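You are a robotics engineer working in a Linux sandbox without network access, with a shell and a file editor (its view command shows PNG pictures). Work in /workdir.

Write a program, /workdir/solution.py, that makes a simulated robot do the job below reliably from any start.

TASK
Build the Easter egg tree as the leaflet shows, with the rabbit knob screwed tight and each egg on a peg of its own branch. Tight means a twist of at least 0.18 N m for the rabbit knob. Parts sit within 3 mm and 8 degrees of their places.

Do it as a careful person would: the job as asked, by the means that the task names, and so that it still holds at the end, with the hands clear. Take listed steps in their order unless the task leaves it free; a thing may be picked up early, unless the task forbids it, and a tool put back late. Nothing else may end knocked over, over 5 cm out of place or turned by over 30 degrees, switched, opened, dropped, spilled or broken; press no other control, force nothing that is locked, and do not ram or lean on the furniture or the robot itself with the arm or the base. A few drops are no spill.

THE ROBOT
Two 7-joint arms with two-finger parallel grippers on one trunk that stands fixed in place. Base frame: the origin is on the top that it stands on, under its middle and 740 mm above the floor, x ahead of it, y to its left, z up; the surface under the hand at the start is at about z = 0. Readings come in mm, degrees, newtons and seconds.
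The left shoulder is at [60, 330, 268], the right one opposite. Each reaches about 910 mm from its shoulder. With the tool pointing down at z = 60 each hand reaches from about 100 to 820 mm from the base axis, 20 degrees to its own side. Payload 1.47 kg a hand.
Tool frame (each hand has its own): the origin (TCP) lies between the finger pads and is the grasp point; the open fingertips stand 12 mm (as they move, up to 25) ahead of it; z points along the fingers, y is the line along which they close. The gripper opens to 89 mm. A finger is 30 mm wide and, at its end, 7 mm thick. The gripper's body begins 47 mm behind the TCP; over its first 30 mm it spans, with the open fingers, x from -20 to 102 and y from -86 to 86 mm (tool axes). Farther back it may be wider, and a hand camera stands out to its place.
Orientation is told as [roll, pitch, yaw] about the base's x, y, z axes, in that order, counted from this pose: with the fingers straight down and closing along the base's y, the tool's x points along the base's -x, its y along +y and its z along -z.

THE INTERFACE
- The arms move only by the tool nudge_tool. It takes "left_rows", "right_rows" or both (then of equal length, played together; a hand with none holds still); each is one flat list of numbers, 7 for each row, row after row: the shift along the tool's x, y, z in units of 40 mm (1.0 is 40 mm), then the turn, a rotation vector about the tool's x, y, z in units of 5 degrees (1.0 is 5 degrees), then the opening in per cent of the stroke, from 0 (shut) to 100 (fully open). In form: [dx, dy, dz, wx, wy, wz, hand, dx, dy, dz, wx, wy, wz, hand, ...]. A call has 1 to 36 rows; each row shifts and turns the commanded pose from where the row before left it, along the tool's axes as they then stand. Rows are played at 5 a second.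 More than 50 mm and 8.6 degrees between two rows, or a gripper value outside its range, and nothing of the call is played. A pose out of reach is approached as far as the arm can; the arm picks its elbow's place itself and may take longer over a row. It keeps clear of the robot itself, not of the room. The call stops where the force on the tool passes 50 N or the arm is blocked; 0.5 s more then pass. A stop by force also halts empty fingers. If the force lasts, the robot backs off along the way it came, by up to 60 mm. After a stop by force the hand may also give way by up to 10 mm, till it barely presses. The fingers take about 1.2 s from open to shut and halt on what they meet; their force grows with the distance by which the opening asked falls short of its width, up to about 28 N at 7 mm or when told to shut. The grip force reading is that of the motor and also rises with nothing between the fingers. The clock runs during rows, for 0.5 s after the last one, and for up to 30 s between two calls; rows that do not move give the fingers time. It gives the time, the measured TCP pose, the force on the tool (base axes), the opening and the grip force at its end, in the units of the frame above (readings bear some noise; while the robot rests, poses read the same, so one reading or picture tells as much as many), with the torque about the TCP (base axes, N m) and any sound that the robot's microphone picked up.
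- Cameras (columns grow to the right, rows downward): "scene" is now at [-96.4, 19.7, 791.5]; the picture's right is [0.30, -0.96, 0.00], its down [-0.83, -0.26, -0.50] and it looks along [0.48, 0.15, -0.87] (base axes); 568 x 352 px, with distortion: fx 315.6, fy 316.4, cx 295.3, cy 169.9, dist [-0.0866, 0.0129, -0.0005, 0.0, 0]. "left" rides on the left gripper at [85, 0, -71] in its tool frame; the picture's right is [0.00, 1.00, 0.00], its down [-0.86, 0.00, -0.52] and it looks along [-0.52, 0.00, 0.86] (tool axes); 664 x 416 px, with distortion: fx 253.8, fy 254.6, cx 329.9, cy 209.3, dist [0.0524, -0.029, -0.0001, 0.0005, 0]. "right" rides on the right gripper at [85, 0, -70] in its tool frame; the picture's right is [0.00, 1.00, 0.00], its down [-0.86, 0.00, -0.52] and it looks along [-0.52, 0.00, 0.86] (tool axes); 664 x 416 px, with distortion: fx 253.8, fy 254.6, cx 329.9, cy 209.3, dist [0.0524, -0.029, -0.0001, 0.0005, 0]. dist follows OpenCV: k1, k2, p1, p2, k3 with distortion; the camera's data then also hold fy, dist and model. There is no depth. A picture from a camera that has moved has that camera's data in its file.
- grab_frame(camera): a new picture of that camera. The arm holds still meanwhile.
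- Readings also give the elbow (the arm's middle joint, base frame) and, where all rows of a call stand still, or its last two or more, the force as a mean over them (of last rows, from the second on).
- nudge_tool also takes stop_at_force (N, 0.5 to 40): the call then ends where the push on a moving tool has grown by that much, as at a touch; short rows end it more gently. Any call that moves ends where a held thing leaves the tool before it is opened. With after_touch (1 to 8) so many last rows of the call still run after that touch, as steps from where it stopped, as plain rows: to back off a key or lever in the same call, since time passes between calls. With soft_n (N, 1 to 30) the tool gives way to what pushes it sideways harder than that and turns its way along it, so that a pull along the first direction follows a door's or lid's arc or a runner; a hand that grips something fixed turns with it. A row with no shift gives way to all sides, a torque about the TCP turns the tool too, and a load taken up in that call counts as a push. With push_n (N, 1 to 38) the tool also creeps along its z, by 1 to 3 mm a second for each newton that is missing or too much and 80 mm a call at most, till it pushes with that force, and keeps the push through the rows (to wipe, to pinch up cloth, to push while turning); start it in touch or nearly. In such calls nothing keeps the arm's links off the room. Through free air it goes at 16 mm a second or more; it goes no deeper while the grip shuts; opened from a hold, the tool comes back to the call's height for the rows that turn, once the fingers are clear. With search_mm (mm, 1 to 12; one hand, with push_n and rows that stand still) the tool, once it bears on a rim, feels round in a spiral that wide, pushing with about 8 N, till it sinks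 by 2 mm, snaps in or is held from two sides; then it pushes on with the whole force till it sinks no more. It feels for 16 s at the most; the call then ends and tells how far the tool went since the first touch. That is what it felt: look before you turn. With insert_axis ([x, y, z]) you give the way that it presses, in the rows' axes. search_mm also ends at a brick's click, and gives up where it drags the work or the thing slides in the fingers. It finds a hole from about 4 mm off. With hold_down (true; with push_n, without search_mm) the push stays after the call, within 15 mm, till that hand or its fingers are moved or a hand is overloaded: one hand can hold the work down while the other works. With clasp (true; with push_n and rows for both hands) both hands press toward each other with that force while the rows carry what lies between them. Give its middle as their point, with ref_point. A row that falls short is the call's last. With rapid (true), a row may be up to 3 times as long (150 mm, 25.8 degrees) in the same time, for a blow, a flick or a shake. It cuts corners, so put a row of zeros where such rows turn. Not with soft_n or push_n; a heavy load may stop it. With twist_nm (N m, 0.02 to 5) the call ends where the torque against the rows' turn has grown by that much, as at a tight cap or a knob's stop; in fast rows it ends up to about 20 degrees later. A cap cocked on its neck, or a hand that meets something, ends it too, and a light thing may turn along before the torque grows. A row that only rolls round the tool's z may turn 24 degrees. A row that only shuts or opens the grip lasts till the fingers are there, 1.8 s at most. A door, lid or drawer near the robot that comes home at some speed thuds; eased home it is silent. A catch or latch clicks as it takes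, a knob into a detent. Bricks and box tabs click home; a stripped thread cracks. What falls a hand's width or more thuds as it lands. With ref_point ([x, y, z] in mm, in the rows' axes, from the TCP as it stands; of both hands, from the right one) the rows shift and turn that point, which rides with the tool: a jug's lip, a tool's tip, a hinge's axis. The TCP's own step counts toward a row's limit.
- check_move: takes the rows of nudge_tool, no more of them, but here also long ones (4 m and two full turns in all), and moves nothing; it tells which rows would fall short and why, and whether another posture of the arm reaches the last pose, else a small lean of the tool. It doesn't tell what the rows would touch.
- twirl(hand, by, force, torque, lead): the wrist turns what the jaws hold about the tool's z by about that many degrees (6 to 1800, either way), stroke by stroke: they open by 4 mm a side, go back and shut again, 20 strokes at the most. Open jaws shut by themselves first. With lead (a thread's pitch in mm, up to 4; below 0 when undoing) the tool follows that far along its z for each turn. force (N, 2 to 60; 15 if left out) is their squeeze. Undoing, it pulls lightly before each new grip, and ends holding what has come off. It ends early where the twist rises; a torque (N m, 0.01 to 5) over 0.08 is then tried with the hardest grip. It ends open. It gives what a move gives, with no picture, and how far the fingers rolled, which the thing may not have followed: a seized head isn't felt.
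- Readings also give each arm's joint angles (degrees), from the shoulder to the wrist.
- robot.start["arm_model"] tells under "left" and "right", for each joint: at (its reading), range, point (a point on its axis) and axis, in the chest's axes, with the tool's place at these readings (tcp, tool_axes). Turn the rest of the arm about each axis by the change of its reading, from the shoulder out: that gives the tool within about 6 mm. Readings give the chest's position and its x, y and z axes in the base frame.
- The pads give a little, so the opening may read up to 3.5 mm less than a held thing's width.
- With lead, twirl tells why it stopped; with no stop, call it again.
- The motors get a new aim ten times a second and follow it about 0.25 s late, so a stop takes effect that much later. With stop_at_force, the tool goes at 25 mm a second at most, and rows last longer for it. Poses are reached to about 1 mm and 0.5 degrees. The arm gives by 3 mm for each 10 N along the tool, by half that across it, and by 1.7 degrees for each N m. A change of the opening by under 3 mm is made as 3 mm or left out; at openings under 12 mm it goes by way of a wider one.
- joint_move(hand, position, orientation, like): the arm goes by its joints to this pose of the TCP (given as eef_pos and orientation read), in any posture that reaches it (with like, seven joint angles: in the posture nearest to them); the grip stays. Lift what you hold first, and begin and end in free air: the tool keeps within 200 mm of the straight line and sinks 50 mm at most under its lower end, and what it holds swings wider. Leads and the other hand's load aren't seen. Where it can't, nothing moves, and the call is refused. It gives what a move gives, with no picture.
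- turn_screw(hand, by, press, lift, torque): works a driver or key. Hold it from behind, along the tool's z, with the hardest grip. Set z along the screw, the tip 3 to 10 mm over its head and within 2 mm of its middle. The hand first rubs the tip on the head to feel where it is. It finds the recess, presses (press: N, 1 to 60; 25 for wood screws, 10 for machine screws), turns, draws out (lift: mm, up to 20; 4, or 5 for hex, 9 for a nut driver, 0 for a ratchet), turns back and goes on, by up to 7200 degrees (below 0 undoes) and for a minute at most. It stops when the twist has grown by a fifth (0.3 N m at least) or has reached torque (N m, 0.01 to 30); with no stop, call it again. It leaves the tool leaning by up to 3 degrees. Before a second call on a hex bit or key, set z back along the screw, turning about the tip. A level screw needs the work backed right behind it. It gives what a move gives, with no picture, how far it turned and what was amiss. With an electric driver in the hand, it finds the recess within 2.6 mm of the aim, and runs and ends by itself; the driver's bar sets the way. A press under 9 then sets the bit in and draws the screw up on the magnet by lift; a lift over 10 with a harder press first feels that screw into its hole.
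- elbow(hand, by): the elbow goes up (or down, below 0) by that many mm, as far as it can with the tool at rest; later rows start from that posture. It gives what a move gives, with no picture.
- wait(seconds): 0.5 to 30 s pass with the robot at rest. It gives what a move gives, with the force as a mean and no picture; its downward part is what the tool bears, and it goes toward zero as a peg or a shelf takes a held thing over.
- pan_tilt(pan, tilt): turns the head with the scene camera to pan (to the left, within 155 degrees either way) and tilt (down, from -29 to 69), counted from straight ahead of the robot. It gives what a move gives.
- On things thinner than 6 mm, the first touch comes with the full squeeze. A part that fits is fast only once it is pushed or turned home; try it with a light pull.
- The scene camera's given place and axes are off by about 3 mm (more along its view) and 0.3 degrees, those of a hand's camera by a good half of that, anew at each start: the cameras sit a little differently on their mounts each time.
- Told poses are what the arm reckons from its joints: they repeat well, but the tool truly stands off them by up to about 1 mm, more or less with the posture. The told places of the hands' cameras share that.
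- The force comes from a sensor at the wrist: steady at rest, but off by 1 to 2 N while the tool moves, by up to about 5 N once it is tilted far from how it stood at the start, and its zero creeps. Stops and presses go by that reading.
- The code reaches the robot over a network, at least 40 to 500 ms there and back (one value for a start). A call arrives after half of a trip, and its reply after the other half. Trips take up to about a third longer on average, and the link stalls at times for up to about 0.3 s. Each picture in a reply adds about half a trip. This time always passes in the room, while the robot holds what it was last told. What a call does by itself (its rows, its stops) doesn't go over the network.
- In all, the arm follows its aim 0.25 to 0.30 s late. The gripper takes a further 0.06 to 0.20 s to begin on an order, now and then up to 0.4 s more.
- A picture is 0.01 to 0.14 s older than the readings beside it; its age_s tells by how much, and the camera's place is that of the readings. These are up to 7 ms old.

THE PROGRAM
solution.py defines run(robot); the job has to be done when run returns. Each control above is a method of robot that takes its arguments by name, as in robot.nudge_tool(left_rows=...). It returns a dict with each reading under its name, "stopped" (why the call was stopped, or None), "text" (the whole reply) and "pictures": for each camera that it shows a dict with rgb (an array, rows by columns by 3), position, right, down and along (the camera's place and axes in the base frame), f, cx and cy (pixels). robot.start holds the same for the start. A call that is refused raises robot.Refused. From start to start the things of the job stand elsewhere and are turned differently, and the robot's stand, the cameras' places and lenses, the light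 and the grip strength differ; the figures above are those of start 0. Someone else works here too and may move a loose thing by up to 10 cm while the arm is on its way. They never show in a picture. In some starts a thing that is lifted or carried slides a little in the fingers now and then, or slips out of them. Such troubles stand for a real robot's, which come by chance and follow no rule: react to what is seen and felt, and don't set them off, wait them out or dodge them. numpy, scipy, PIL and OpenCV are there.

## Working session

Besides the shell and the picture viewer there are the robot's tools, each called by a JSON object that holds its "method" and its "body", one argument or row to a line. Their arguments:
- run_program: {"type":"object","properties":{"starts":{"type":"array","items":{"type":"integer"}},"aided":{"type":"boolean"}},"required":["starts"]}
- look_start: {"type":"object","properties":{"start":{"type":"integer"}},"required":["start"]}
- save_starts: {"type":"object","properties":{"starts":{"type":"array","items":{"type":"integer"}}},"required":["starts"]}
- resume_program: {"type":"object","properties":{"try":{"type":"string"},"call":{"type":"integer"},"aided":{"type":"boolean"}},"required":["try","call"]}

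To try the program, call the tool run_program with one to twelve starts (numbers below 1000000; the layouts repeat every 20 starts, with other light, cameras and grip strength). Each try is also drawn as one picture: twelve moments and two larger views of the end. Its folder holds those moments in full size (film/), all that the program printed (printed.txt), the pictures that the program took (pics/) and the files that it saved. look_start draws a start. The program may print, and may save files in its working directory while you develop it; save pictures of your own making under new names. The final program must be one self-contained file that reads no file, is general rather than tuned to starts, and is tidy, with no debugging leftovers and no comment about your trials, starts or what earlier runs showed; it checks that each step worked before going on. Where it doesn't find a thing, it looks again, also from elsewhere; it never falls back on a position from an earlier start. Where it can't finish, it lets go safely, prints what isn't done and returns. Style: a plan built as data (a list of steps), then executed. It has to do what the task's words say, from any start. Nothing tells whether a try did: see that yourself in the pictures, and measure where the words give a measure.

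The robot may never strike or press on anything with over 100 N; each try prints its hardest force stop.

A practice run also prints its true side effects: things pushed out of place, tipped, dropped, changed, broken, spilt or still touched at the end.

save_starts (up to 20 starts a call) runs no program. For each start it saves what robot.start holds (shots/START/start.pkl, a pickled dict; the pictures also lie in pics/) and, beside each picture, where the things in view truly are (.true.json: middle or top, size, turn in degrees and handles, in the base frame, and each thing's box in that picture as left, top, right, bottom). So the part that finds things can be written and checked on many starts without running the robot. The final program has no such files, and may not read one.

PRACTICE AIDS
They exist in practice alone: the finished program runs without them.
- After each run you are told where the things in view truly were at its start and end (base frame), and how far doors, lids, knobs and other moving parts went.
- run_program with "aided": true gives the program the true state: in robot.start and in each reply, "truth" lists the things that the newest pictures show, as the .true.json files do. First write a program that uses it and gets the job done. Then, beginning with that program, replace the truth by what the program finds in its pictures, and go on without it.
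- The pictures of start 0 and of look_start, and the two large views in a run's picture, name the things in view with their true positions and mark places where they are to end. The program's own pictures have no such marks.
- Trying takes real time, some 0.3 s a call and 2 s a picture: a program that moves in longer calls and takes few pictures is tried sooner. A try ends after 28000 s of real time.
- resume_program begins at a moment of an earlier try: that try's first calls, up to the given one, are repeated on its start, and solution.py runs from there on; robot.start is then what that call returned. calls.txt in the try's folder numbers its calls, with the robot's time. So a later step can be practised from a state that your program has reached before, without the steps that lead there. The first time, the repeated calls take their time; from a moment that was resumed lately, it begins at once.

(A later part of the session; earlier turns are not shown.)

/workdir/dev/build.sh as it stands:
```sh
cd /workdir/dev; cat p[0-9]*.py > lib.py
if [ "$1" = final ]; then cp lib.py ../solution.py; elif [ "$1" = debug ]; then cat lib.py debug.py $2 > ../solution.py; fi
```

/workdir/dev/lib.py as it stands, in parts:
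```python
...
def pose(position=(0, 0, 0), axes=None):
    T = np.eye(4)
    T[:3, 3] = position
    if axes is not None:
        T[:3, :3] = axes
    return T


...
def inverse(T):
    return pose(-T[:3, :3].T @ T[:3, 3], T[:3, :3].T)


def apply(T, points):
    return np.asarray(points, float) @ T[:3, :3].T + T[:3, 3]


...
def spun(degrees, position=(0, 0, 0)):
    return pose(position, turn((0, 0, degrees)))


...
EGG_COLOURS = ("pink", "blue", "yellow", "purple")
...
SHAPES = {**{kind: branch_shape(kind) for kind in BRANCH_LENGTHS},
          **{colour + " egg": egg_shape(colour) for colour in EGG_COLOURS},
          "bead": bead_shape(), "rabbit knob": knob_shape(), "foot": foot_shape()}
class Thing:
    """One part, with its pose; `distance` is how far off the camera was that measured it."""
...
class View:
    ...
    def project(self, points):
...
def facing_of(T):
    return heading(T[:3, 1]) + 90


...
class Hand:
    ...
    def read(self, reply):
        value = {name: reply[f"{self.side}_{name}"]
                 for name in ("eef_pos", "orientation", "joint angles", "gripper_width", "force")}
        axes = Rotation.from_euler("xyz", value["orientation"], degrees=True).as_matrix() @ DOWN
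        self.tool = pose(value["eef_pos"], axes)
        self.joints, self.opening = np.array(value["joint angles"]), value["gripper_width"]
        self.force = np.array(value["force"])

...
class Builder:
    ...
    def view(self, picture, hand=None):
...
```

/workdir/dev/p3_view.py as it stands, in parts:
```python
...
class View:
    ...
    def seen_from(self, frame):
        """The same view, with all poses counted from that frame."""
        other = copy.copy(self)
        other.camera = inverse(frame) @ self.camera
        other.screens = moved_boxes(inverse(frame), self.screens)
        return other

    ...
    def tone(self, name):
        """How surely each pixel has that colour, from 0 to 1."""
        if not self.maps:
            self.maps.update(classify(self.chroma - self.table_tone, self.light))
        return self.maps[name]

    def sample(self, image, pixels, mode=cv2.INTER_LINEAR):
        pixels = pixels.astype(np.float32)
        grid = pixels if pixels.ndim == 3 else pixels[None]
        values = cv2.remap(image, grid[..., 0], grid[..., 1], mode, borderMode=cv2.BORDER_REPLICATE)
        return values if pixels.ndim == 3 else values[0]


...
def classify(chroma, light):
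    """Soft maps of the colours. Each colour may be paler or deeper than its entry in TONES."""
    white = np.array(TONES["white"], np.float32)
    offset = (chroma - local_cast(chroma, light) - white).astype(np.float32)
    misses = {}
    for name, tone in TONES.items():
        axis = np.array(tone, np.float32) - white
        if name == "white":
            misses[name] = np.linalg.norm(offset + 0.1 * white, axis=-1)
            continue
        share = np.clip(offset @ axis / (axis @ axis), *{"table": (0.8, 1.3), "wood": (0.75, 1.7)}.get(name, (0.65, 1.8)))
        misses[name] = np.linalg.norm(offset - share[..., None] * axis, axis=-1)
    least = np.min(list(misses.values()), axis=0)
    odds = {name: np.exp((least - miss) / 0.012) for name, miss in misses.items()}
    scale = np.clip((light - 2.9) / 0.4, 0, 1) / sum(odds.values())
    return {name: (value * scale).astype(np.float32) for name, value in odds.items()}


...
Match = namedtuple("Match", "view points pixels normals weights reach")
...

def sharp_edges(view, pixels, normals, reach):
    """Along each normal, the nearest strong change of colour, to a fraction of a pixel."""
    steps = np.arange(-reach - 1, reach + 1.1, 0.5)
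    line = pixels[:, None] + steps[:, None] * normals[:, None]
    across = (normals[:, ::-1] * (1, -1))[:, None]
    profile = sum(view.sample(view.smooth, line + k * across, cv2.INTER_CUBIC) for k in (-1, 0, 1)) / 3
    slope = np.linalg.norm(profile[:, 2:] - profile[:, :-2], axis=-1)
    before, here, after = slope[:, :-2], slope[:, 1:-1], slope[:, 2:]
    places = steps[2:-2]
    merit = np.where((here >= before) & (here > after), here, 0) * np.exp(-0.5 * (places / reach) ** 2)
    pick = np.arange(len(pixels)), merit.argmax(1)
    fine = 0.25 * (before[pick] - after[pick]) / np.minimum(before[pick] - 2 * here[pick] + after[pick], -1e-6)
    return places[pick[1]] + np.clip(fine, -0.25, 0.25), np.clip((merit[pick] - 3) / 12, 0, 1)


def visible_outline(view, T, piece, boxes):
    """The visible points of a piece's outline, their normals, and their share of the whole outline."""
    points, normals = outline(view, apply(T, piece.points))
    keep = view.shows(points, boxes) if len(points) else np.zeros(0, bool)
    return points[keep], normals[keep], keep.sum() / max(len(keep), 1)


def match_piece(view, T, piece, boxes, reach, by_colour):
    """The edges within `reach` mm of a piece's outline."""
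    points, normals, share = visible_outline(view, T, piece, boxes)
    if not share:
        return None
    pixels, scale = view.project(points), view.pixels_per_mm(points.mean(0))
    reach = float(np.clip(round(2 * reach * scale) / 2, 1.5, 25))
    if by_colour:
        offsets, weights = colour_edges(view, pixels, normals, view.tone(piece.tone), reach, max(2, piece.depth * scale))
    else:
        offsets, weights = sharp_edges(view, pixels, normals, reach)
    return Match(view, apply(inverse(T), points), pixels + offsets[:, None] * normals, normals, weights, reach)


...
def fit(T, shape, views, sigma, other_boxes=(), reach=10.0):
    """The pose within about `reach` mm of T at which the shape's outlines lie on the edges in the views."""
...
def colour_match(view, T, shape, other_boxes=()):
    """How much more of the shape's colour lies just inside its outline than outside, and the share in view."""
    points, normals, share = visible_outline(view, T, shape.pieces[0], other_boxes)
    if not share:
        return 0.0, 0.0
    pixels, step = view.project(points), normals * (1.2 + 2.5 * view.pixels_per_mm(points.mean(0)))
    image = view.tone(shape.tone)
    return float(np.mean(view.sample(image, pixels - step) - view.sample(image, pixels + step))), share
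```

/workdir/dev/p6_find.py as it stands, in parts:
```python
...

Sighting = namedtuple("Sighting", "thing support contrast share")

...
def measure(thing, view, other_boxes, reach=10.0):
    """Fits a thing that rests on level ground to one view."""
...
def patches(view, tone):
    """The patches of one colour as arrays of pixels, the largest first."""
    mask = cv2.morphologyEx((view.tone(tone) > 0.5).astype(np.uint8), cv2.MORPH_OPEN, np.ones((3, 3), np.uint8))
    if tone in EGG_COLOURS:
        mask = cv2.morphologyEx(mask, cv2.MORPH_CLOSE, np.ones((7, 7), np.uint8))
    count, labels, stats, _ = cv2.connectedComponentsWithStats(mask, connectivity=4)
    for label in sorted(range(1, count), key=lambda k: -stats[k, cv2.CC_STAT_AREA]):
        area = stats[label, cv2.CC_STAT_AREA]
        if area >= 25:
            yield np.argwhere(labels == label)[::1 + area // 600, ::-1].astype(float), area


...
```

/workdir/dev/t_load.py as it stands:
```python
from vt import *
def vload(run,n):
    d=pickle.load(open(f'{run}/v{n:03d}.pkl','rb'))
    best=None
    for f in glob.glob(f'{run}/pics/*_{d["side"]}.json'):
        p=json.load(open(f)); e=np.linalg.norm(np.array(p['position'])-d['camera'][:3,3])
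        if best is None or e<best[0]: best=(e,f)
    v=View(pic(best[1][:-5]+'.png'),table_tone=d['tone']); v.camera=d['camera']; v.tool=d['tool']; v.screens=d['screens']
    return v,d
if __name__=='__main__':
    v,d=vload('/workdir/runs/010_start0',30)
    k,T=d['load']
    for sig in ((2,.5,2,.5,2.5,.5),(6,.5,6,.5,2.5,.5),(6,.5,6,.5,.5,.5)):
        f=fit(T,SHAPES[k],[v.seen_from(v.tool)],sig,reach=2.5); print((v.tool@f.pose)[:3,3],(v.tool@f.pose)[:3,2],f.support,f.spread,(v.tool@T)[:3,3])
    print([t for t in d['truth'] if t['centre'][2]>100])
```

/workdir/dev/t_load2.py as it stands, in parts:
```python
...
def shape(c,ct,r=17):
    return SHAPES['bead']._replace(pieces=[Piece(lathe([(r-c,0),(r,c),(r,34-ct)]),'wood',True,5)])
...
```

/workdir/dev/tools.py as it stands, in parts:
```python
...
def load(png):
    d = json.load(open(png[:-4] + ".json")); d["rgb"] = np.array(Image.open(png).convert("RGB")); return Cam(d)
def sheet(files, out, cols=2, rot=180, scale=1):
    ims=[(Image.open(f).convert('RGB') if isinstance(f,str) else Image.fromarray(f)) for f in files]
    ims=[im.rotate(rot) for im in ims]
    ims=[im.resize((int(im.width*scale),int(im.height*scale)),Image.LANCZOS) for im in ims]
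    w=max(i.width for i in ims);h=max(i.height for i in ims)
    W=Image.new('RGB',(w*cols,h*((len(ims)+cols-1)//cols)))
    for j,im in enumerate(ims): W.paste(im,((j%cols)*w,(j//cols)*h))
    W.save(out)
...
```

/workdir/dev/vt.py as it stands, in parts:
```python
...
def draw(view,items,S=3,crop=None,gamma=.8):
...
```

```bash
cd /workdir/runs/014_start0; sed -n '1,/Done: rabbit/p' log.txt | grep -v lag | tail -22 | cut -c1-600;  sed -n '/Done: rabbit/,$p' log.txt | grep -E "PICK|load|refine|stopped|Done|Trouble|force': 4" | cut -c1-230
```

```text
PICK rabbit knob [205.  90.  14.] right c=1.8 off=0 lean=-0 roll=-26>-60 J3=0 place [414.27 142.3  227.52]
  #127 t=305 nudge r n=10  p=[208.9, 102.5, 359.8] o=[0.0, 0.4, -105.3] F=[-0.3, 0.1, 0.2] M=[-0.02, -0.03, 0.01] w=47.3 q=[18, -7, 49, 100, 5, 84, -8] 
  #128 t=307 joint r n=0  p=[204.8, 89.6, 359.5] o=[0.1, -0.1, -135.2] F=[-0.3, 0.0, 0.0] M=[0.01, -0.05, 0.01] w=47.3 q=[67, -6, 4, 102, 0, 84, 26] 
  #129 t=310 nudge r n=10  p=[205.4, 90.5, 121.9] o=[-0.2, 0.1, -134.6] F=[-0.3, 0.1, 0.4] M=[-0.02, -0.05, 0.0] w=88.8 q=[65, 4, 6, 131, 0, 45, 26] 
  #130 picture right
   seen blue egg 135.2 -44.2; rabbit knob 205.0 89.6
  #131 t=312 nudge r n=4  p=[205.2, 90.7, 101.7] o=[-0.2, 0.0, -134.6] F=[-0.3, 0.1, 0.4] M=[-0.01, -0.03, 0.0] w=47.3 q=[65, 6, 6, 132, -1, 41, 26] 
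  #132 t=316 nudge r n=16 {'stop_at_force': 5} p=[204.4, 89.8, 30.0] o=[-0.2, 0.0, -135.1] F=[-0.3, 0.1, 0.6] M=[-0.01, -0.04, 0.01] w=47.3 q=[69, 16, 2, 134, -1, 30, 27] 
  #133 t=318 nudge r n=2  p=[204.4, 89.8, 30.1] o=[-0.2, 0.0, -135.1] F=[-0.6, -0.2, 0.8] M=[0.04, -0.06, 0.02] w=31.6 q=[69, 16, 2, 134, -1, 30, 27] 
  #134 t=320 nudge r n=6  p=[204.0, 89.0, 122.1] o=[-0.2, 0.0, -135.1] F=[-0.3, -0.3, 0.2] M=[0.04, -0.04, 0.0] w=31.6 q=[68, 4, 3, 132, 0, 45, 26] 
  #135 t=322 nudge r n=12  p=[413.4, 143.4, 260.3] o=[-0.2, -0.1, 173.8] F=[-0.7, 0.0, 0.2] M=[0.0, -0.1, 0.01] w=31.6 q=[59, 23, -8, 81, 3, 76, 57] 
  #136 picture right
   load True [  1.19   0.01  30.83 179.81  -0.05  -0.1 ] support 0.77 n=26 moved [ 0.92 -0.   -0.73  0.01  0.05  0.  ]
   refine foot [414.08 141.68   0.     0.     0.    83.72] was [414.27 142.3    0.     0.     0.    83.51] support 0.95 n=73 raw [413.98 141.74  -0.49   0.03  -0.02  83.72]
  #137 t=324 nudge r n=5  p=[412.2, 143.1, 244.8] o=[-0.2, -0.1, 173.8] F=[-0.6, 0.0, 0.6] M=[-0.01, -0.08, 0.01] w=31.6 q=[59, 23, -7, 84, 3, 73, 58] 
  #138 t=328 nudge r n=17 {'stop_at_force': 3} p=[412.3, 141.8, 233.5] o=[-0.2, -0.1, 173.9] F=[-0.6, 0.0, 0.9] M=[-0.01, -0.07, 0.04] w=31.6 q=[59, 23, -7, 86, 3, 71, 57] stopped in row 14 (right hand): the force on the tool changed by as much as was asked; the commanded pose now lies on the row's line, as far along as the tool got
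  #139 t=392 twirl r n=0 {'by': 1800, 'force': 20, 'torque': 0.26, 'lead': 1.0} p=[414.0, 140.6, 231.1] o=[0.6, 0.4, 73.7] F=[-0.6, 0.0, 0.6] M=[0.01, -0.1, 0.02] w=47.3 q=[57, 24, -5, 85, 2, 72, 158] fingers rolled: 1000.0 | strokes: 7
  #140 t=456 twirl r n=0 {'by': 1800, 'force': 20, 'torque': 0.26, 'lead': 1.0} p=[413.4, 140.7, 228.7] o=[0.0, -0.3, 73.5] F=[-0.3, 0.0, 0.6] M=[0.0, -0.04, 0.01] w=47.3 q=[55, 23, -2, 86, 1, 70, 159] fingers rolled: 900.0 | strokes: 6
  #141 t=492 twirl r n=0 {'by': 1800, 'force': 20, 'torque': 0.26, 'lead': 1.0} p=[414.0, 140.6, 228.2] o=[-0.4, -0.3, 167.2] F=[-0.4, 0.2, 0.7] M=[-0.01, -0.04, 0.01] w=46.8 q=[44, 23, 12, 87, -4, 70, 68] fingers rolled: 261.0 | strokes: 4 | stopped: the twist at the wrist rose to the torque asked for
  #142 t=493 nudge r n=2  p=[414.0, 140.6, 228.2] o=[-0.4, -0.3, 167.2] F=[-0.3, 0.1, 0.7] M=[0.0, -0.03, 0.01] w=46.8 q=[44, 23, 12, 87, -4, 70, 68] 
  #143 t=495 nudge r n=4  p=[413.4, 140.6, 270.9] o=[-0.5, -0.3, 167.2] F=[-0.1, 0.0, 0.8] M=[0.02, -0.02, 0.02] w=46.8 q=[44, 23, 12, 81, -4, 77, 68] 
Done: rabbit knob
Done: rabbit knob
PICK pink egg [ 502.56 -200.76   22.  ] left c=2.5 off=-3 lean=-12 roll=-25>-85 J3=0 place [427.03 259.3   89.7 ]
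   load False [ -4.3    0.    35.78 179.84 -11.9   -0.16] support 0.50 n=34 moved [0. 0. 0. 0. 0. 0.]
   refine foot [412.84 140.22   0.     0.     0.    83.29] was [414.08 141.68   0.     0.     0.    83.72] support 0.99 n=100 raw [412.86 139.99  -0.18  -0.01   0.07  83.29]
   refine longest branch None was [412.84 140.22  40.     0.     0.    83.29] support 0.00 n=0 raw [412.84 140.22  40.     0.     0.    83.29]
  #156 t=549 nudge l n=15 {'stop_at_force': 4} p=[426.7, 258.1, 90.4] o=[-0.2, 11.8, 83.4] F=[2.1, 0.1, 0.7] M=[0.0, -0.11, -0.01] w=37.5 q=[20, -4, -14, 148, 18, 38, -104] 
Done: pink egg
PICK pink egg [ 400.89 -135.1    22.  ] left c=2.6 off=0 lean=-0 roll=-36>-55 J3=0 place [399.39  26.01  90.05]
   load True [  1.01  -0.04  35.94 180.    -0.05  -0.21] support 0.95 n=42 moved [-0.13  0.04  0.36  0.1   0.15  0.01]
   refine foot [413.72 139.32   0.     0.     0.    83.23] was [412.84 140.22   0.     0.     0.    83.29] support 0.99 n=68 raw [413.74 139.77  -0.36   0.01  -0.13  83.23]
   refine longest branch [413.6  140.02  40.     0.     0.    83.04] was [413.72 139.32  40.     0.     0.    83.23] support 0.75 n=44 raw [413.59 139.95  40.14   0.     0.16  83.04]
  #170 t=576 nudge l n=15 {'stop_at_force': 4} p=[400.0, 26.8, 97.5] o=[0.3, -0.1, 83.4] F=[-0.1, 0.3, -0.2] M=[0.02, -0.09, -0.02] w=37.5 q=[41, 9, 1, 130, 0, 42, -55] stopped in row 10 (left hand): the force on the tool changed 
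Done: pink egg
PICK blue egg [135.24 -44.24  22.  ] right c=2.7 off=3 lean=10 roll=-15>96 J3=0 place [317.78 151.44 137.81]
   load True [  3.78   0.12  36.77 179.99   9.37   0.07] support 0.90 n=42 moved [ 0.7  -0.11 -0.48  0.07  0.53  0.01]
   refine foot [411.68 139.67   0.     0.     0.    83.52] was [413.72 139.32   0.     0.     0.    83.23] support 0.99 n=94 raw [412.11 139.76  -0.49  -0.12  -0.04  83.52]
   refine long branch [412.14 139.93  88.     0.     0.   173.  ] was [411.68 139.67  88.     0.     0.   173.52] support 0.75 n=56 raw [412.11 139.98  88.05  -0.11  -0.09 173.  ]
  #185 t=611 nudge r n=15 {'stop_at_force': 4} p=[317.1, 151.4, 140.2] o=[0.1, -9.5, -22.1] F=[2.6, 0.3, 1.4] M=[0.0, -0.11, 0.01] w=37.2 q=[66, 19, -1, 108, -12, 53, -86] 
Done: blue egg
PICK blue egg [ 293.15 -262.09   22.  ] left c=2.7 off=0 lean=-0 roll=9>17 J3=0 place [505.44 128.47 138.05]
   load True [  0.77  -0.    35.76 179.98   0.42  -0.  ] support 0.69 n=42 moved [ 0.74  0.    0.25 -0.02 -0.72  0.  ]
   refine foot [413.09 140.69   0.     0.     0.    83.26] was [411.68 139.67   0.     0.     0.    83.52] support 0.93 n=81 raw [413.04 140.69  -0.13   0.01  -0.    83.26]
   refine long branch [412.65 141.03  88.     0.     0.   172.82] was [413.56 140.94  88.     0.     0.   172.74] support 0.88 n=48 raw [412.64 141.05  87.95  -0.03  -0.04 172.82]
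  #200 t=645 nudge l n=15 {'stop_at_force': 4} p=[505.7, 128.9, 137.9] o=[0.1, -0.2, 173.0] F=[-0.3, 0.3, 1.3] M=[-0.01, -0.01, -0.01] w=37.2 q=[38, 10, -15, 120, 4, 50, 15] stopped in row 15 (left hand): the force on the tool cha
Done: blue egg
PICK yellow egg [484.41 -63.62  22.  ] left c=0.2 off=0 lean=-0 roll=-47>-48 J3=0 place [421.3  210.2  186.05]
   load True [ -1.72  -0.02  39.7  179.92  -0.24   0.09] support 0.62 n=45 moved [-1.65  0.02 -3.59  0.02  0.44  0.01]
   refine foot [412.83 139.8    0.     0.     0.    83.32] was [413.09 140.69   0.     0.     0.    83.26] support 0.96 n=54 raw [412.86 139.76  -0.12  -0.01   0.01  83.32]
   refine short branch [412.93 139.95 136.     0.     0.    83.08] was [412.83 139.8  136.     0.     0.    83.32] support 0.87 n=95 raw [413.04 139.9  135.23  -0.27   0.1   83.08]
  #214 t=673 nudge l n=15 {'stop_at_force': 4} p=[422.3, 207.7, 196.8] o=[0.0, 0.1, 113.2] F=[0.1, -0.1, 0.9] M=[0.01, -0.03, -0.02] w=37.2 q=[31, -15, -12, 138, -3, 57, -45] stopped in row 11 (left hand): the force on the tool ch
Done: yellow egg
PICK yellow egg [ 314.31 -155.26   22.  ] left c=0.2 off=0 lean=-0 roll=-13>-30 J3=0 place [404.49  70.46 186.05]
   load True [  1.18  -0.17  38.3  179.97  -0.78  -0.  ] support 0.76 n=37 moved [ 0.96  0.17 -2.1  -0.03  0.88  0.  ]
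   refine foot [413.95 140.48   0.     0.     0.    83.29] was [412.83 139.8    0.     0.     0.    83.32] support 0.99 n=91 raw [413.79 140.17  -0.19   0.04   0.1   83.29]
   refine short branch [413.73 140.62 136.     0.     0.    83.34] was [414.06 140.64 136.     0.     0.    83.05] support 0.63 n=41 raw [413.76 140.65 135.91  -0.06  -0.07  83.34]
  #228 t=699 nudge l n=15 {'stop_at_force': 4} p=[404.5, 72.6, 196.7] o=[-0.2, 0.7, 113.1] F=[-0.3, 0.3, 1.1] M=[-0.03, -0.04, -0.02] w=37.2 q=[43, -6, -6, 129, -1, 56, -30] stopped in row 11 (left hand): the force on the tool cha
Done: yellow egg
PICK purple egg [ 244.93 -130.26   22.  ] left c=0.1 off=0 lean=-0 roll=8>9 J3=0 place [364.3  146.33 234.05]
   load True [   0.32    0.06   36.56 -179.95    0.72   -0.19] support 0.74 n=39 moved [ 0.45 -0.06 -0.26 -0.04 -0.52 -0.01]
   refine foot [413.11 140.09   0.     0.     0.    83.39] was [413.95 140.48   0.     0.     0.    83.29] support 1.00 n=62 raw [413.05 140.07  -0.3    0.02   0.01  83.39]
   refine shortest branch [412.43 140.01 184.     0.     0.   173.11] was [413.11 140.09 184.     0.     0.   173.39] support 0.88 n=123 raw [412.36 140.03 183.52  -0.03  -0.15 173.11]
  #242 t=728 nudge l n=15 {'stop_at_force': 4} p=[363.1, 145.7, 235.3] o=[-0.2, -0.5, 158.5] F=[0.1, 0.8, 0.2] M=[-0.02, -0.06, -0.02] w=37.2 q=[35, -22, -4, 137, -2, 65, 11] 
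Done: purple egg
PICK purple egg [ 465.2  -305.64   22.  ] right c=0.2 off=0 lean=-0 roll=-33>-41 J3=0 place [462.06 134.02 234.05]
   load True [  -0.12    0.17   36.61 -180.     -0.5     0.01] support 0.94 n=47 moved [ 0.05 -0.17 -0.11  0.    0.6  -0.01]
   refine foot [411.67 140.2    0.     0.     0.    83.41] was [413.11 140.09   0.     0.     0.    83.39] support 1.00 n=70 raw [411.6  140.26  -0.66   0.02  -0.02  83.41]
   refine shortest branch [412.29 139.79 184.     0.     0.   173.1 ] was [410.98 140.12 184.     0.     0.   173.13] support 0.75 n=48 raw [412.22 139.81 183.75  -0.04  -0.16 173.1 ]
  #257 t=758 nudge r n=15 {'stop_at_force': 4} p=[461.3, 133.9, 234.6] o=[0.0, 0.5, -172.1] F=[-0.4, -0.4, 0.5] M=[0.08, -0.04, 0.0] w=37.5 q=[34, 30, 20, 78, -11, 74, 47] 
Done: purple egg
```

View /workdir/runs/014_start0/film.png

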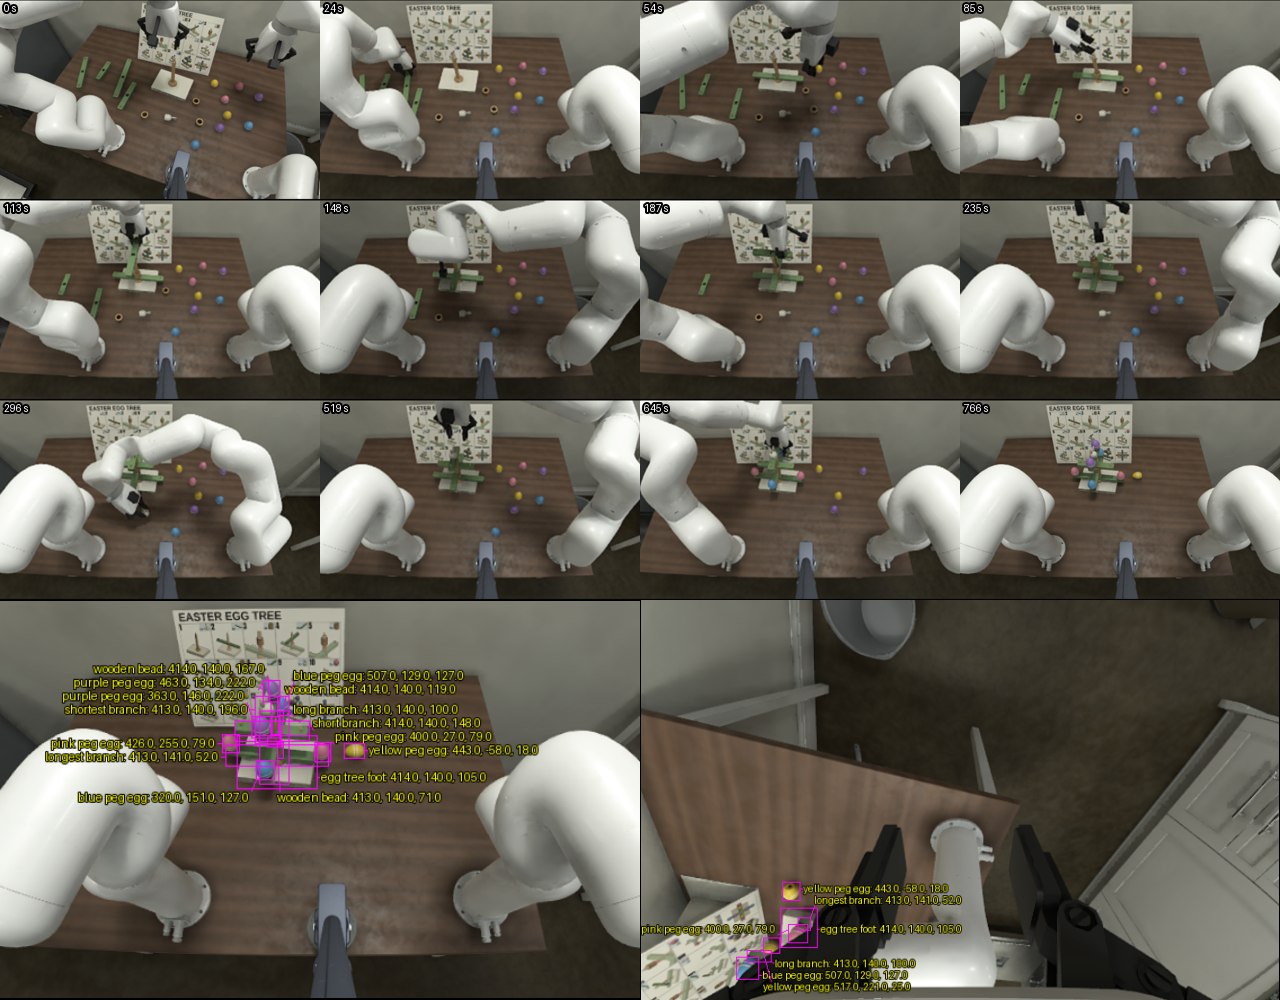

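```bash
cd /workdir/runs/014_start0; python3 - <<'EOF'
import glob
from PIL import Image
fs=sorted(glob.glob('d*_load.jpg'))[1:]
print(fs)
W=Image.new('RGB',(3*440,3*420))
for i,f in enumerate(fs[:9]): W.paste(Image.open(f).crop((500,160,830,475)).resize((440,420),Image.LANCZOS),((i%3)*440,(i//3)*420))
W.save('/workdir/pics/z.png')
EOF
```

```text
['d136_load.jpg', 'd154_load.jpg', 'd168_load.jpg', 'd183_load.jpg', 'd198_load.jpg', 'd212_load.jpg', 'd226_load.jpg', 'd240_load.jpg', 'd255_load.jpg']
```

View /workdir/pics/z.png

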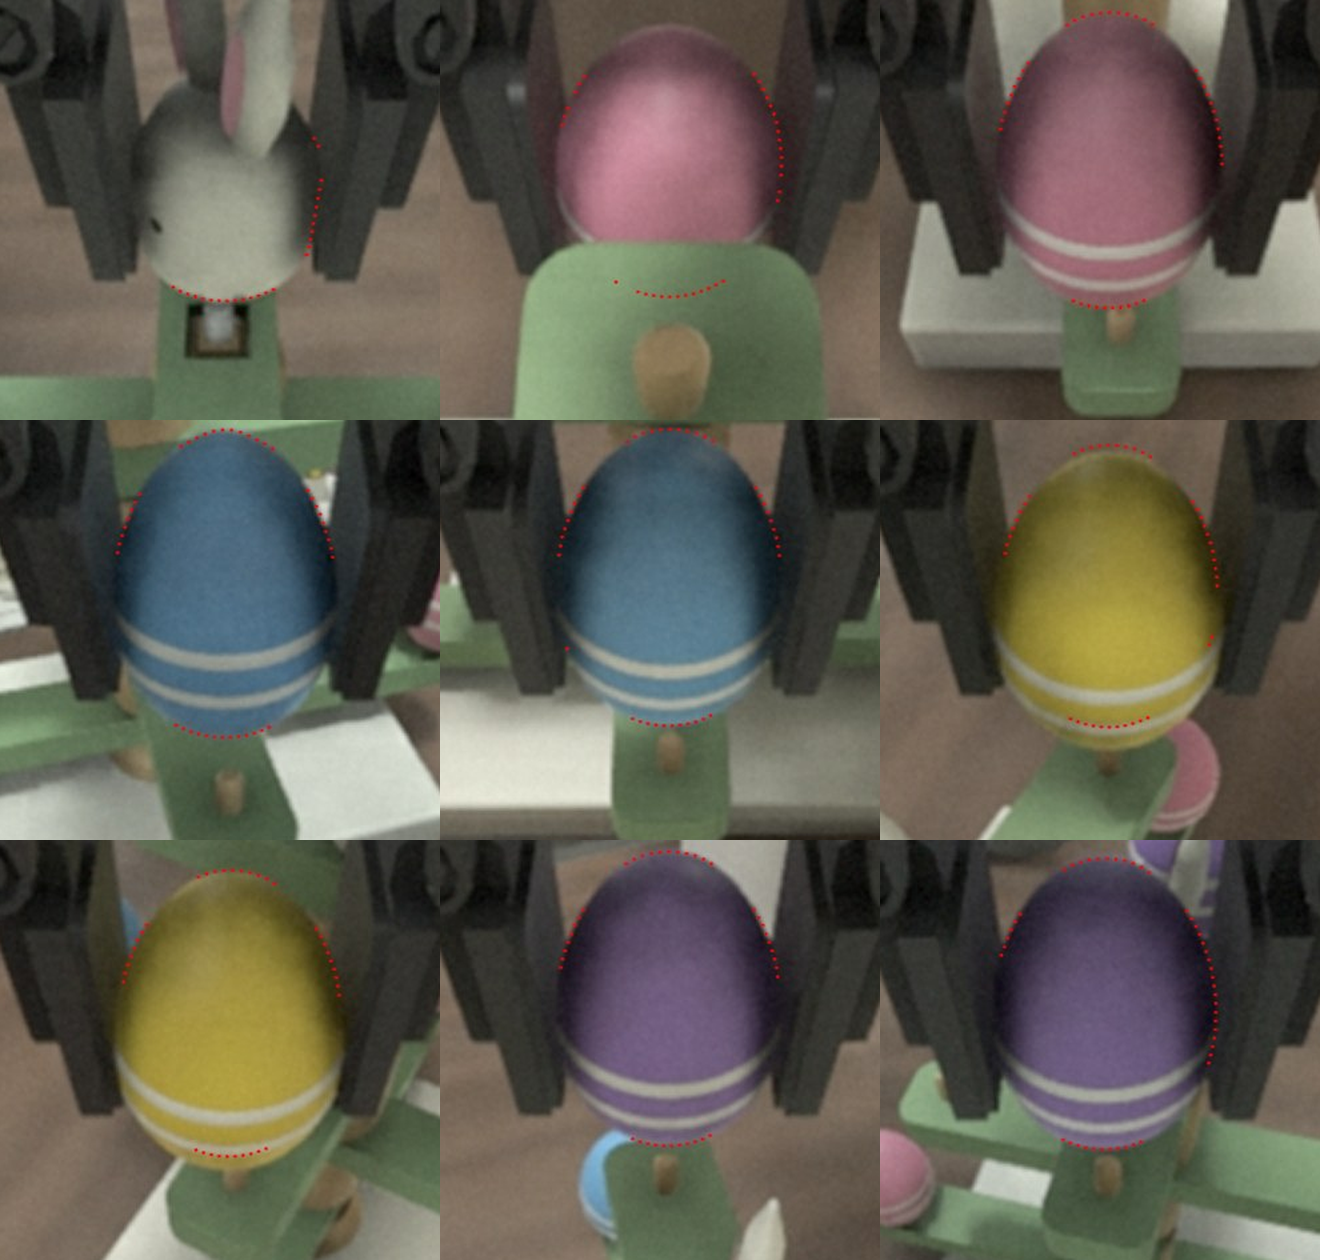

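```bash
cd /workdir/dev; cat t_plan.py; cp lib.py /tmp/lib_snapshot.py; (nohup python3 t_plan.py > plan_all.txt 2>&1 &) ; sleep 2; echo started
```

```text
from t_det2 import *
class Fake:
    class Refused(Exception): pass
    def __init__(s,st): s.start=st
KNOB={}
def world(i):
    st=pickle.load(open(f'../shots/{i}/start.pkl','rb'));V=views_of(st)
    tb=Table(find_leaflet(V.values()))
    for v in V.values(): tb.observe(v)
    knob=[t for t in tb.loose if t.kind=='rabbit knob' and not t.upright]
    tb.loose=[];tb.foot=None
    for t in truth_of(i):
        k=kind_of(t['name']);T=spun(t['yaw'],(*t['centre'][:2],0))
        if k=='foot': tb.foot=Thing(k,T)
        elif k=='rabbit knob':
            if not knob: knob=[Thing(k,lying(SHAPES[k],(*t['centre'][:2],0),t['yaw']))]
        else: tb.loose.append(Thing(k,T))
    if not knob: knob=[Thing('rabbit knob',lying(SHAPES['rabbit knob'],{15:(490,171,0),9:(215,-395,0)}.get(i,(300,0,0)),0))]
    tb.loose+=knob
    r=Fake(st);return tb,[Hand(r,'left'),Hand(r,'right')]
SEQ=[('longest branch',36,0),('bead',50,0),('long branch',84,90),('bead',98,0),('short branch',132,0),('bead',146,0),('shortest branch',180,90),('rabbit knob',194,0)]
def desc(m): return f"{m.hand.side[0]} c={m.cost:.1f} off={m.grasp[0,3]:.0f} lean={lean_of(m.grasp):.0f} roll={m.hand.chain.polar(m.pick)[3]:.0f}>{m.hand.chain.polar(m.place)[3]:.0f} J3={m.posture[2]:.0f}"
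def run(i,verbose=True):
    tb,hands=world(i);P=Planner(tb,hands);out=[]
    steps=[(k,tb.foot.pose@spun(y,(0,0,z)),STUD_TOP+25-z) for k,z,y in SEQ]
    for c,(k,z,y) in zip(EGG_COLOURS,SEQ[::2]):
        steps+=[(c+' egg',tb.foot.pose@spun(y,(0,0,z))@pose((s*peg_reach(k),0,14)),36) for s in (1,-1)]
    for k,T,rise in steps:
        t=time.time()
        for rep in range(4):
            c=[x for x in tb.loose if x.kind==k]
            if not c: out.append(f'{k}: none');break
            ms=[m for m in (P.best_move(x,fitting_grasps(k),[T],rise) for x in c if x.upright) if m]
            if ms:
                m=min(ms,key=lambda m:m.cost);tb.loose.remove(m.thing);m.thing.pose=T;tb.built.append(m.thing);out.append(f'{k}: {desc(m)} {time.time()-t:.1f}s');break
            m=next(filter(None,(P.shift_move(x,[T],rise) for x in c)),None)
            if not m: out.append(f'{k}: FAIL {[x.middle.round() for x in c]} {time.time()-t:.1f}s');break
            out.append(f'  SHIFT {k} {m.thing.middle.round()} -> {m.place[:2,3].round()} {desc(m)} {time.time()-t:.1f}s');m.thing.pose=m.place@inverse(m.grasp)
    print('start',i);print('\n'.join(o for o in out if verbose or 'SHIFT' in o or 'FAIL' in o or 'none' in o or float(o.split('c=')[1].split()[0])>9),flush=True)
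if __name__=='__main__':
    for i in map(int,sys.argv[1:] or range(20)): run(i,len(sys.argv)>1)
started
```

```bash
cd /workdir/dev; cat plan_all.txt; python3 - <<'EOF'
s=open('p3_view.py').read()
s=s.replace('''    return {name: (value * scale).astype(np.float32) for name, value in odds.items()}
''','''    maps = {name: (value * scale).astype(np.float32) for name, value in odds.items()}
    across_stripes = cv2.getStructuringElement(cv2.MORPH_ELLIPSE, (9, 9))
    return maps | {name: cv2.morphologyEx(maps[name], cv2.MORPH_CLOSE, across_stripes) for name in EGG_COLOURS}
''')
s=s.replace('''def sharp_edges(view, pixels, normals, reach):
    """Along each normal, the nearest strong change of colour, to a fraction of a pixel."""
''','''def sharp_edges(view, pixels, normals, reach, striped=None):
    """Along each normal, the nearest strong change of colour, but none within a patch of the `striped` colour."""
''')
s=s.replace('''    pick = np.arange(len(pixels)), merit.argmax(1)
''','''    if striped:
        merit *= 1 - 0.9 * view.sample(view.tone(striped), line[:, 2:-2] + 3 * normals[:, None])
    pick = np.arange(len(pixels)), merit.argmax(1)
''')
s=s.replace('''        offsets, weights = sharp_edges(view, pixels, normals, reach)
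    return Match(view, apply''','''        offsets, weights = sharp_edges(view, pixels, normals, reach, piece.tone if piece.tone in EGG_COLOURS else None)
    return Match(view, apply''')
s=s.replace('''    """How much more of the shape's colour lies just inside its outline than outside, and the share in view."""
    points, normals, share = visible_outline(view, T, shape.pieces[0], other_boxes)
    if not share:
        return 0.0, 0.0
''','''    """How much of the shape's colour lies just inside its outline, how much more than outside, and the share in view."""
    points, normals, share = visible_outline(view, T, shape.pieces[0], other_boxes)
    if not share:
        return 0.0, 0.0, 0.0
''')
s=s.replace('''    image = view.tone(shape.tone)
    return float(np.mean(view.sample(image, pixels - step) - view.sample(image, pixels + step))), share
''','''    inside, outside = (float(view.sample(view.tone(shape.tone), pixels + k * step).mean()) for k in (-1, 1))
    return inside, inside - outside, share
''')
open('p3_view.py','w').write(s)
s=open('p6_find.py').read()
s=s.replace('"thing support contrast share"','"thing support colour contrast share"')
s=s.replace('''    if tone in EGG_COLOURS:
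        mask = cv2.morphologyEx(mask, cv2.MORPH_CLOSE, np.ones((7, 7), np.uint8))
''','')
open('p6_find.py','w').write(s)
EOF
cat p[0-9]*.py > /tmp/libn.py; cat > t_egg.py <<'EOF'
from t_load import *
run='/workdir/runs/'+sys.argv[1];ims=[]
for f in sorted(glob.glob(run+'/v*.pkl')):
    n=int(f[-7:-4]);d=pickle.load(open(f,'rb'))
    if d['side']=='scene': continue
    v,d=vload(run,n);tr=d['truth'] or []
    things=[Thing(k,T) for k,T,l in d['things']];boxes=[b for t,(k,T,l) in zip(things,d['things']) if not l for b in t.boxes]
    if d['load'] and 'egg' in d['load'][0]:
        k,T=d['load'];v.screens=v.screens+boxes
        r=[fit(T,SHAPES[k],[v.seen_from(v.tool)],s,reach=re) for s,re in (((2,.5,1,.5,1.5,.5),2.5),((5,1,5,1,3,1),10))]
        t=min(tr,key=lambda t:np.linalg.norm(t['centre']-apply(v.tool@T,(0,0,25))))
        print(n,'held',k,*[f'{(inverse(T)@x.pose)[:3,3]} s={x.support:.2f} n={x.count} err={(apply(v.tool@x.pose,(0,0,25))-t["centre"])@v.tool[:3,:3]}' for x in r])
    elif not d['load']:
        for t in tr:
            c=np.array(t['centre'])
            if 'egg' in t['name'] and 'foot' not in t['name'] and c[2]<26 and np.linalg.norm((c-v.tool[:3,3])[:2])<30:
                k=t['name'].replace(' peg','');o=[]
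                for off in ((0,0),(4,0),(-4,0),(0,4),(0,-4)):
                    s=measure(Thing(k,pose((*(c[:2]+off),0))),v,boxes);o.append(((s.thing.middle-c)@spun(facing_of(v.tool))[:3,:3])[:2])
                print(n,'table',k,*o,round(s.support,2),round(s.contrast,2))
EOF
echo OLD; python3 - <<'EOF'
EOF
sh build.sh; python3 t_egg.py 014_start0
```

```text
start 0
  SHIFT rabbit knob [225. 111.  16.] -> [208. 102.] r c=8.3 off=12 lean=35 roll=23>4 J3=41 6.2s
OLD
148 table pink egg [-0.09 -0.45] [-0.09 -0.44] [-0.09 -0.45] [-0.09 -0.45] [-0.09 -0.45] 1.0 1.0
154 held pink egg [-0.02 -0.09 -0.04] s=0.24 n=21 err=[-1.1   0.38 -0.33] [-0.25 -0.09 -0.25] s=0.24 n=21 err=[-1.37  0.39 -0.17]
162 table pink egg [ 0.07 -0.96] [ 0.07 -0.92] [ 0.07 -0.97] [ 0.08 -0.93] [ 0.08 -0.93] 0.97 1.0
168 held pink egg [-0.21  0.02  0.27] s=0.95 n=42 err=[-0.41  0.15  0.15] [-0.21  0.11  0.3 ] s=0.89 n=44 err=[-0.36  0.14  0.13]
177 table blue egg [-1.87 -0.48] [-1.87 -0.48] [-1.88 -0.49] [-1.87 -0.48] [-1.89 -0.49] 0.95 1.0
183 held blue egg [ 0.68 -0.14 -0.48] s=0.81 n=43 err=[-0.17 -0.55  0.59] [ 0.66 -0.07 -0.39] s=0.81 n=43 err=[-0.02 -0.55  0.46]
192 table blue egg [-0.23 -0.37] [-0.23 -0.39] [-0.23 -0.39] [-0.22 -0.38] [-0.23 -0.39] 0.96 1.0
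198 held blue egg [0.71 0.07 0.15] s=0.73 n=41 err=[-1.62  0.24 -0.59] [ 0.72 -0.   -0.19] s=0.73 n=41 err=[-2.04  0.27 -0.24]
206 table yellow egg [-3.83 -0.88] [-3.82 -0.87] [-3.82 -0.88] [-3.82 -0.88] [-3.83 -0.86] 0.65 1.0
212 held yellow egg [ 0.57 -0.18 -0.3 ] s=0.05 n=44 err=[-6.52  0.74  0.64] [ 5.87 -0.    0.01] s=0.64 n=42 err=[-1.13  0.72  0.31]
220 table yellow egg [ 0.42 -0.01] [ 0.42 -0.  ] [-3.12  0.55] [-3.01  0.58] [ 0.42 -0.01] 0.83 0.84
226 held yellow egg [ 1.38 -0.33 -0.59] s=0.23 n=43 err=[-5.36  0.33  0.92] [6.07 0.17 0.  ] s=0.83 n=41 err=[-1.73 -0.21  0.34]
234 table purple egg [-0.18 -0.15] [-0.17 -0.14] [-0.18 -0.15] [-0.19 -0.15] [-0.18 -0.16] 0.96 1.0
240 held purple egg [ 0.45 -0.06 -0.23] s=0.74 n=39 err=[-2.08  0.34 -0.53] [ 0.46 -0.13 -0.43] s=0.75 n=40 err=[-2.33  0.36 -0.33]
249 table purple egg [-1.2  -1.35] [-1.21 -1.35] [-1.21 -1.35] [-1.2  -1.34] [-1.2  -1.35] 0.96 1.0
255 held purple egg [ 0.   -0.19 -0.14] s=0.66 n=47 err=[-1.65  0.27  0.45] [ 0.01 -0.1   0.11] s=0.65 n=46 err=[-1.36  0.25  0.19]
```

```bash
cd /workdir/dev; cat > t_egg2.py <<'EOF'
from t_load import *
run='/workdir/runs/014_start0';ims=[]
for n,k in ((206,'yellow'),(220,'yellow'),(177,'blue')):
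    v,d=vload(run,n)
    t=min((t for t in d['truth'] if k in t['name']),key=lambda t:np.linalg.norm(np.array(t['centre'])-v.tool[:3,3]));c=np.array(t['centre'])
    s=measure(Thing(k+' egg',pose((*c[:2],0))),v,[])
    u,w=v.project(c).astype(int);sl=np.s_[w-35:w+35,u-35:u+35]
    a=draw(v,[(s.thing.pose,s.thing.shape.pieces,[])],6)[(w-35)*6:(w+35)*6,(u-35)*6:(u+35)*6]
    m=np.dstack([v.tone(k)[sl],v.tone('white')[sl],v.tone('wood')[sl]])
    ims+=[cv2.resize(v.rgb[sl].astype(np.uint8),(420,420),interpolation=cv2.INTER_CUBIC),a,cv2.resize((255*m).astype(np.uint8),(420,420),interpolation=0)]
sheet(ims,'/workdir/pics/z.png',3,180)
EOF
python3 t_egg2.py
```

```text
(no output)
```

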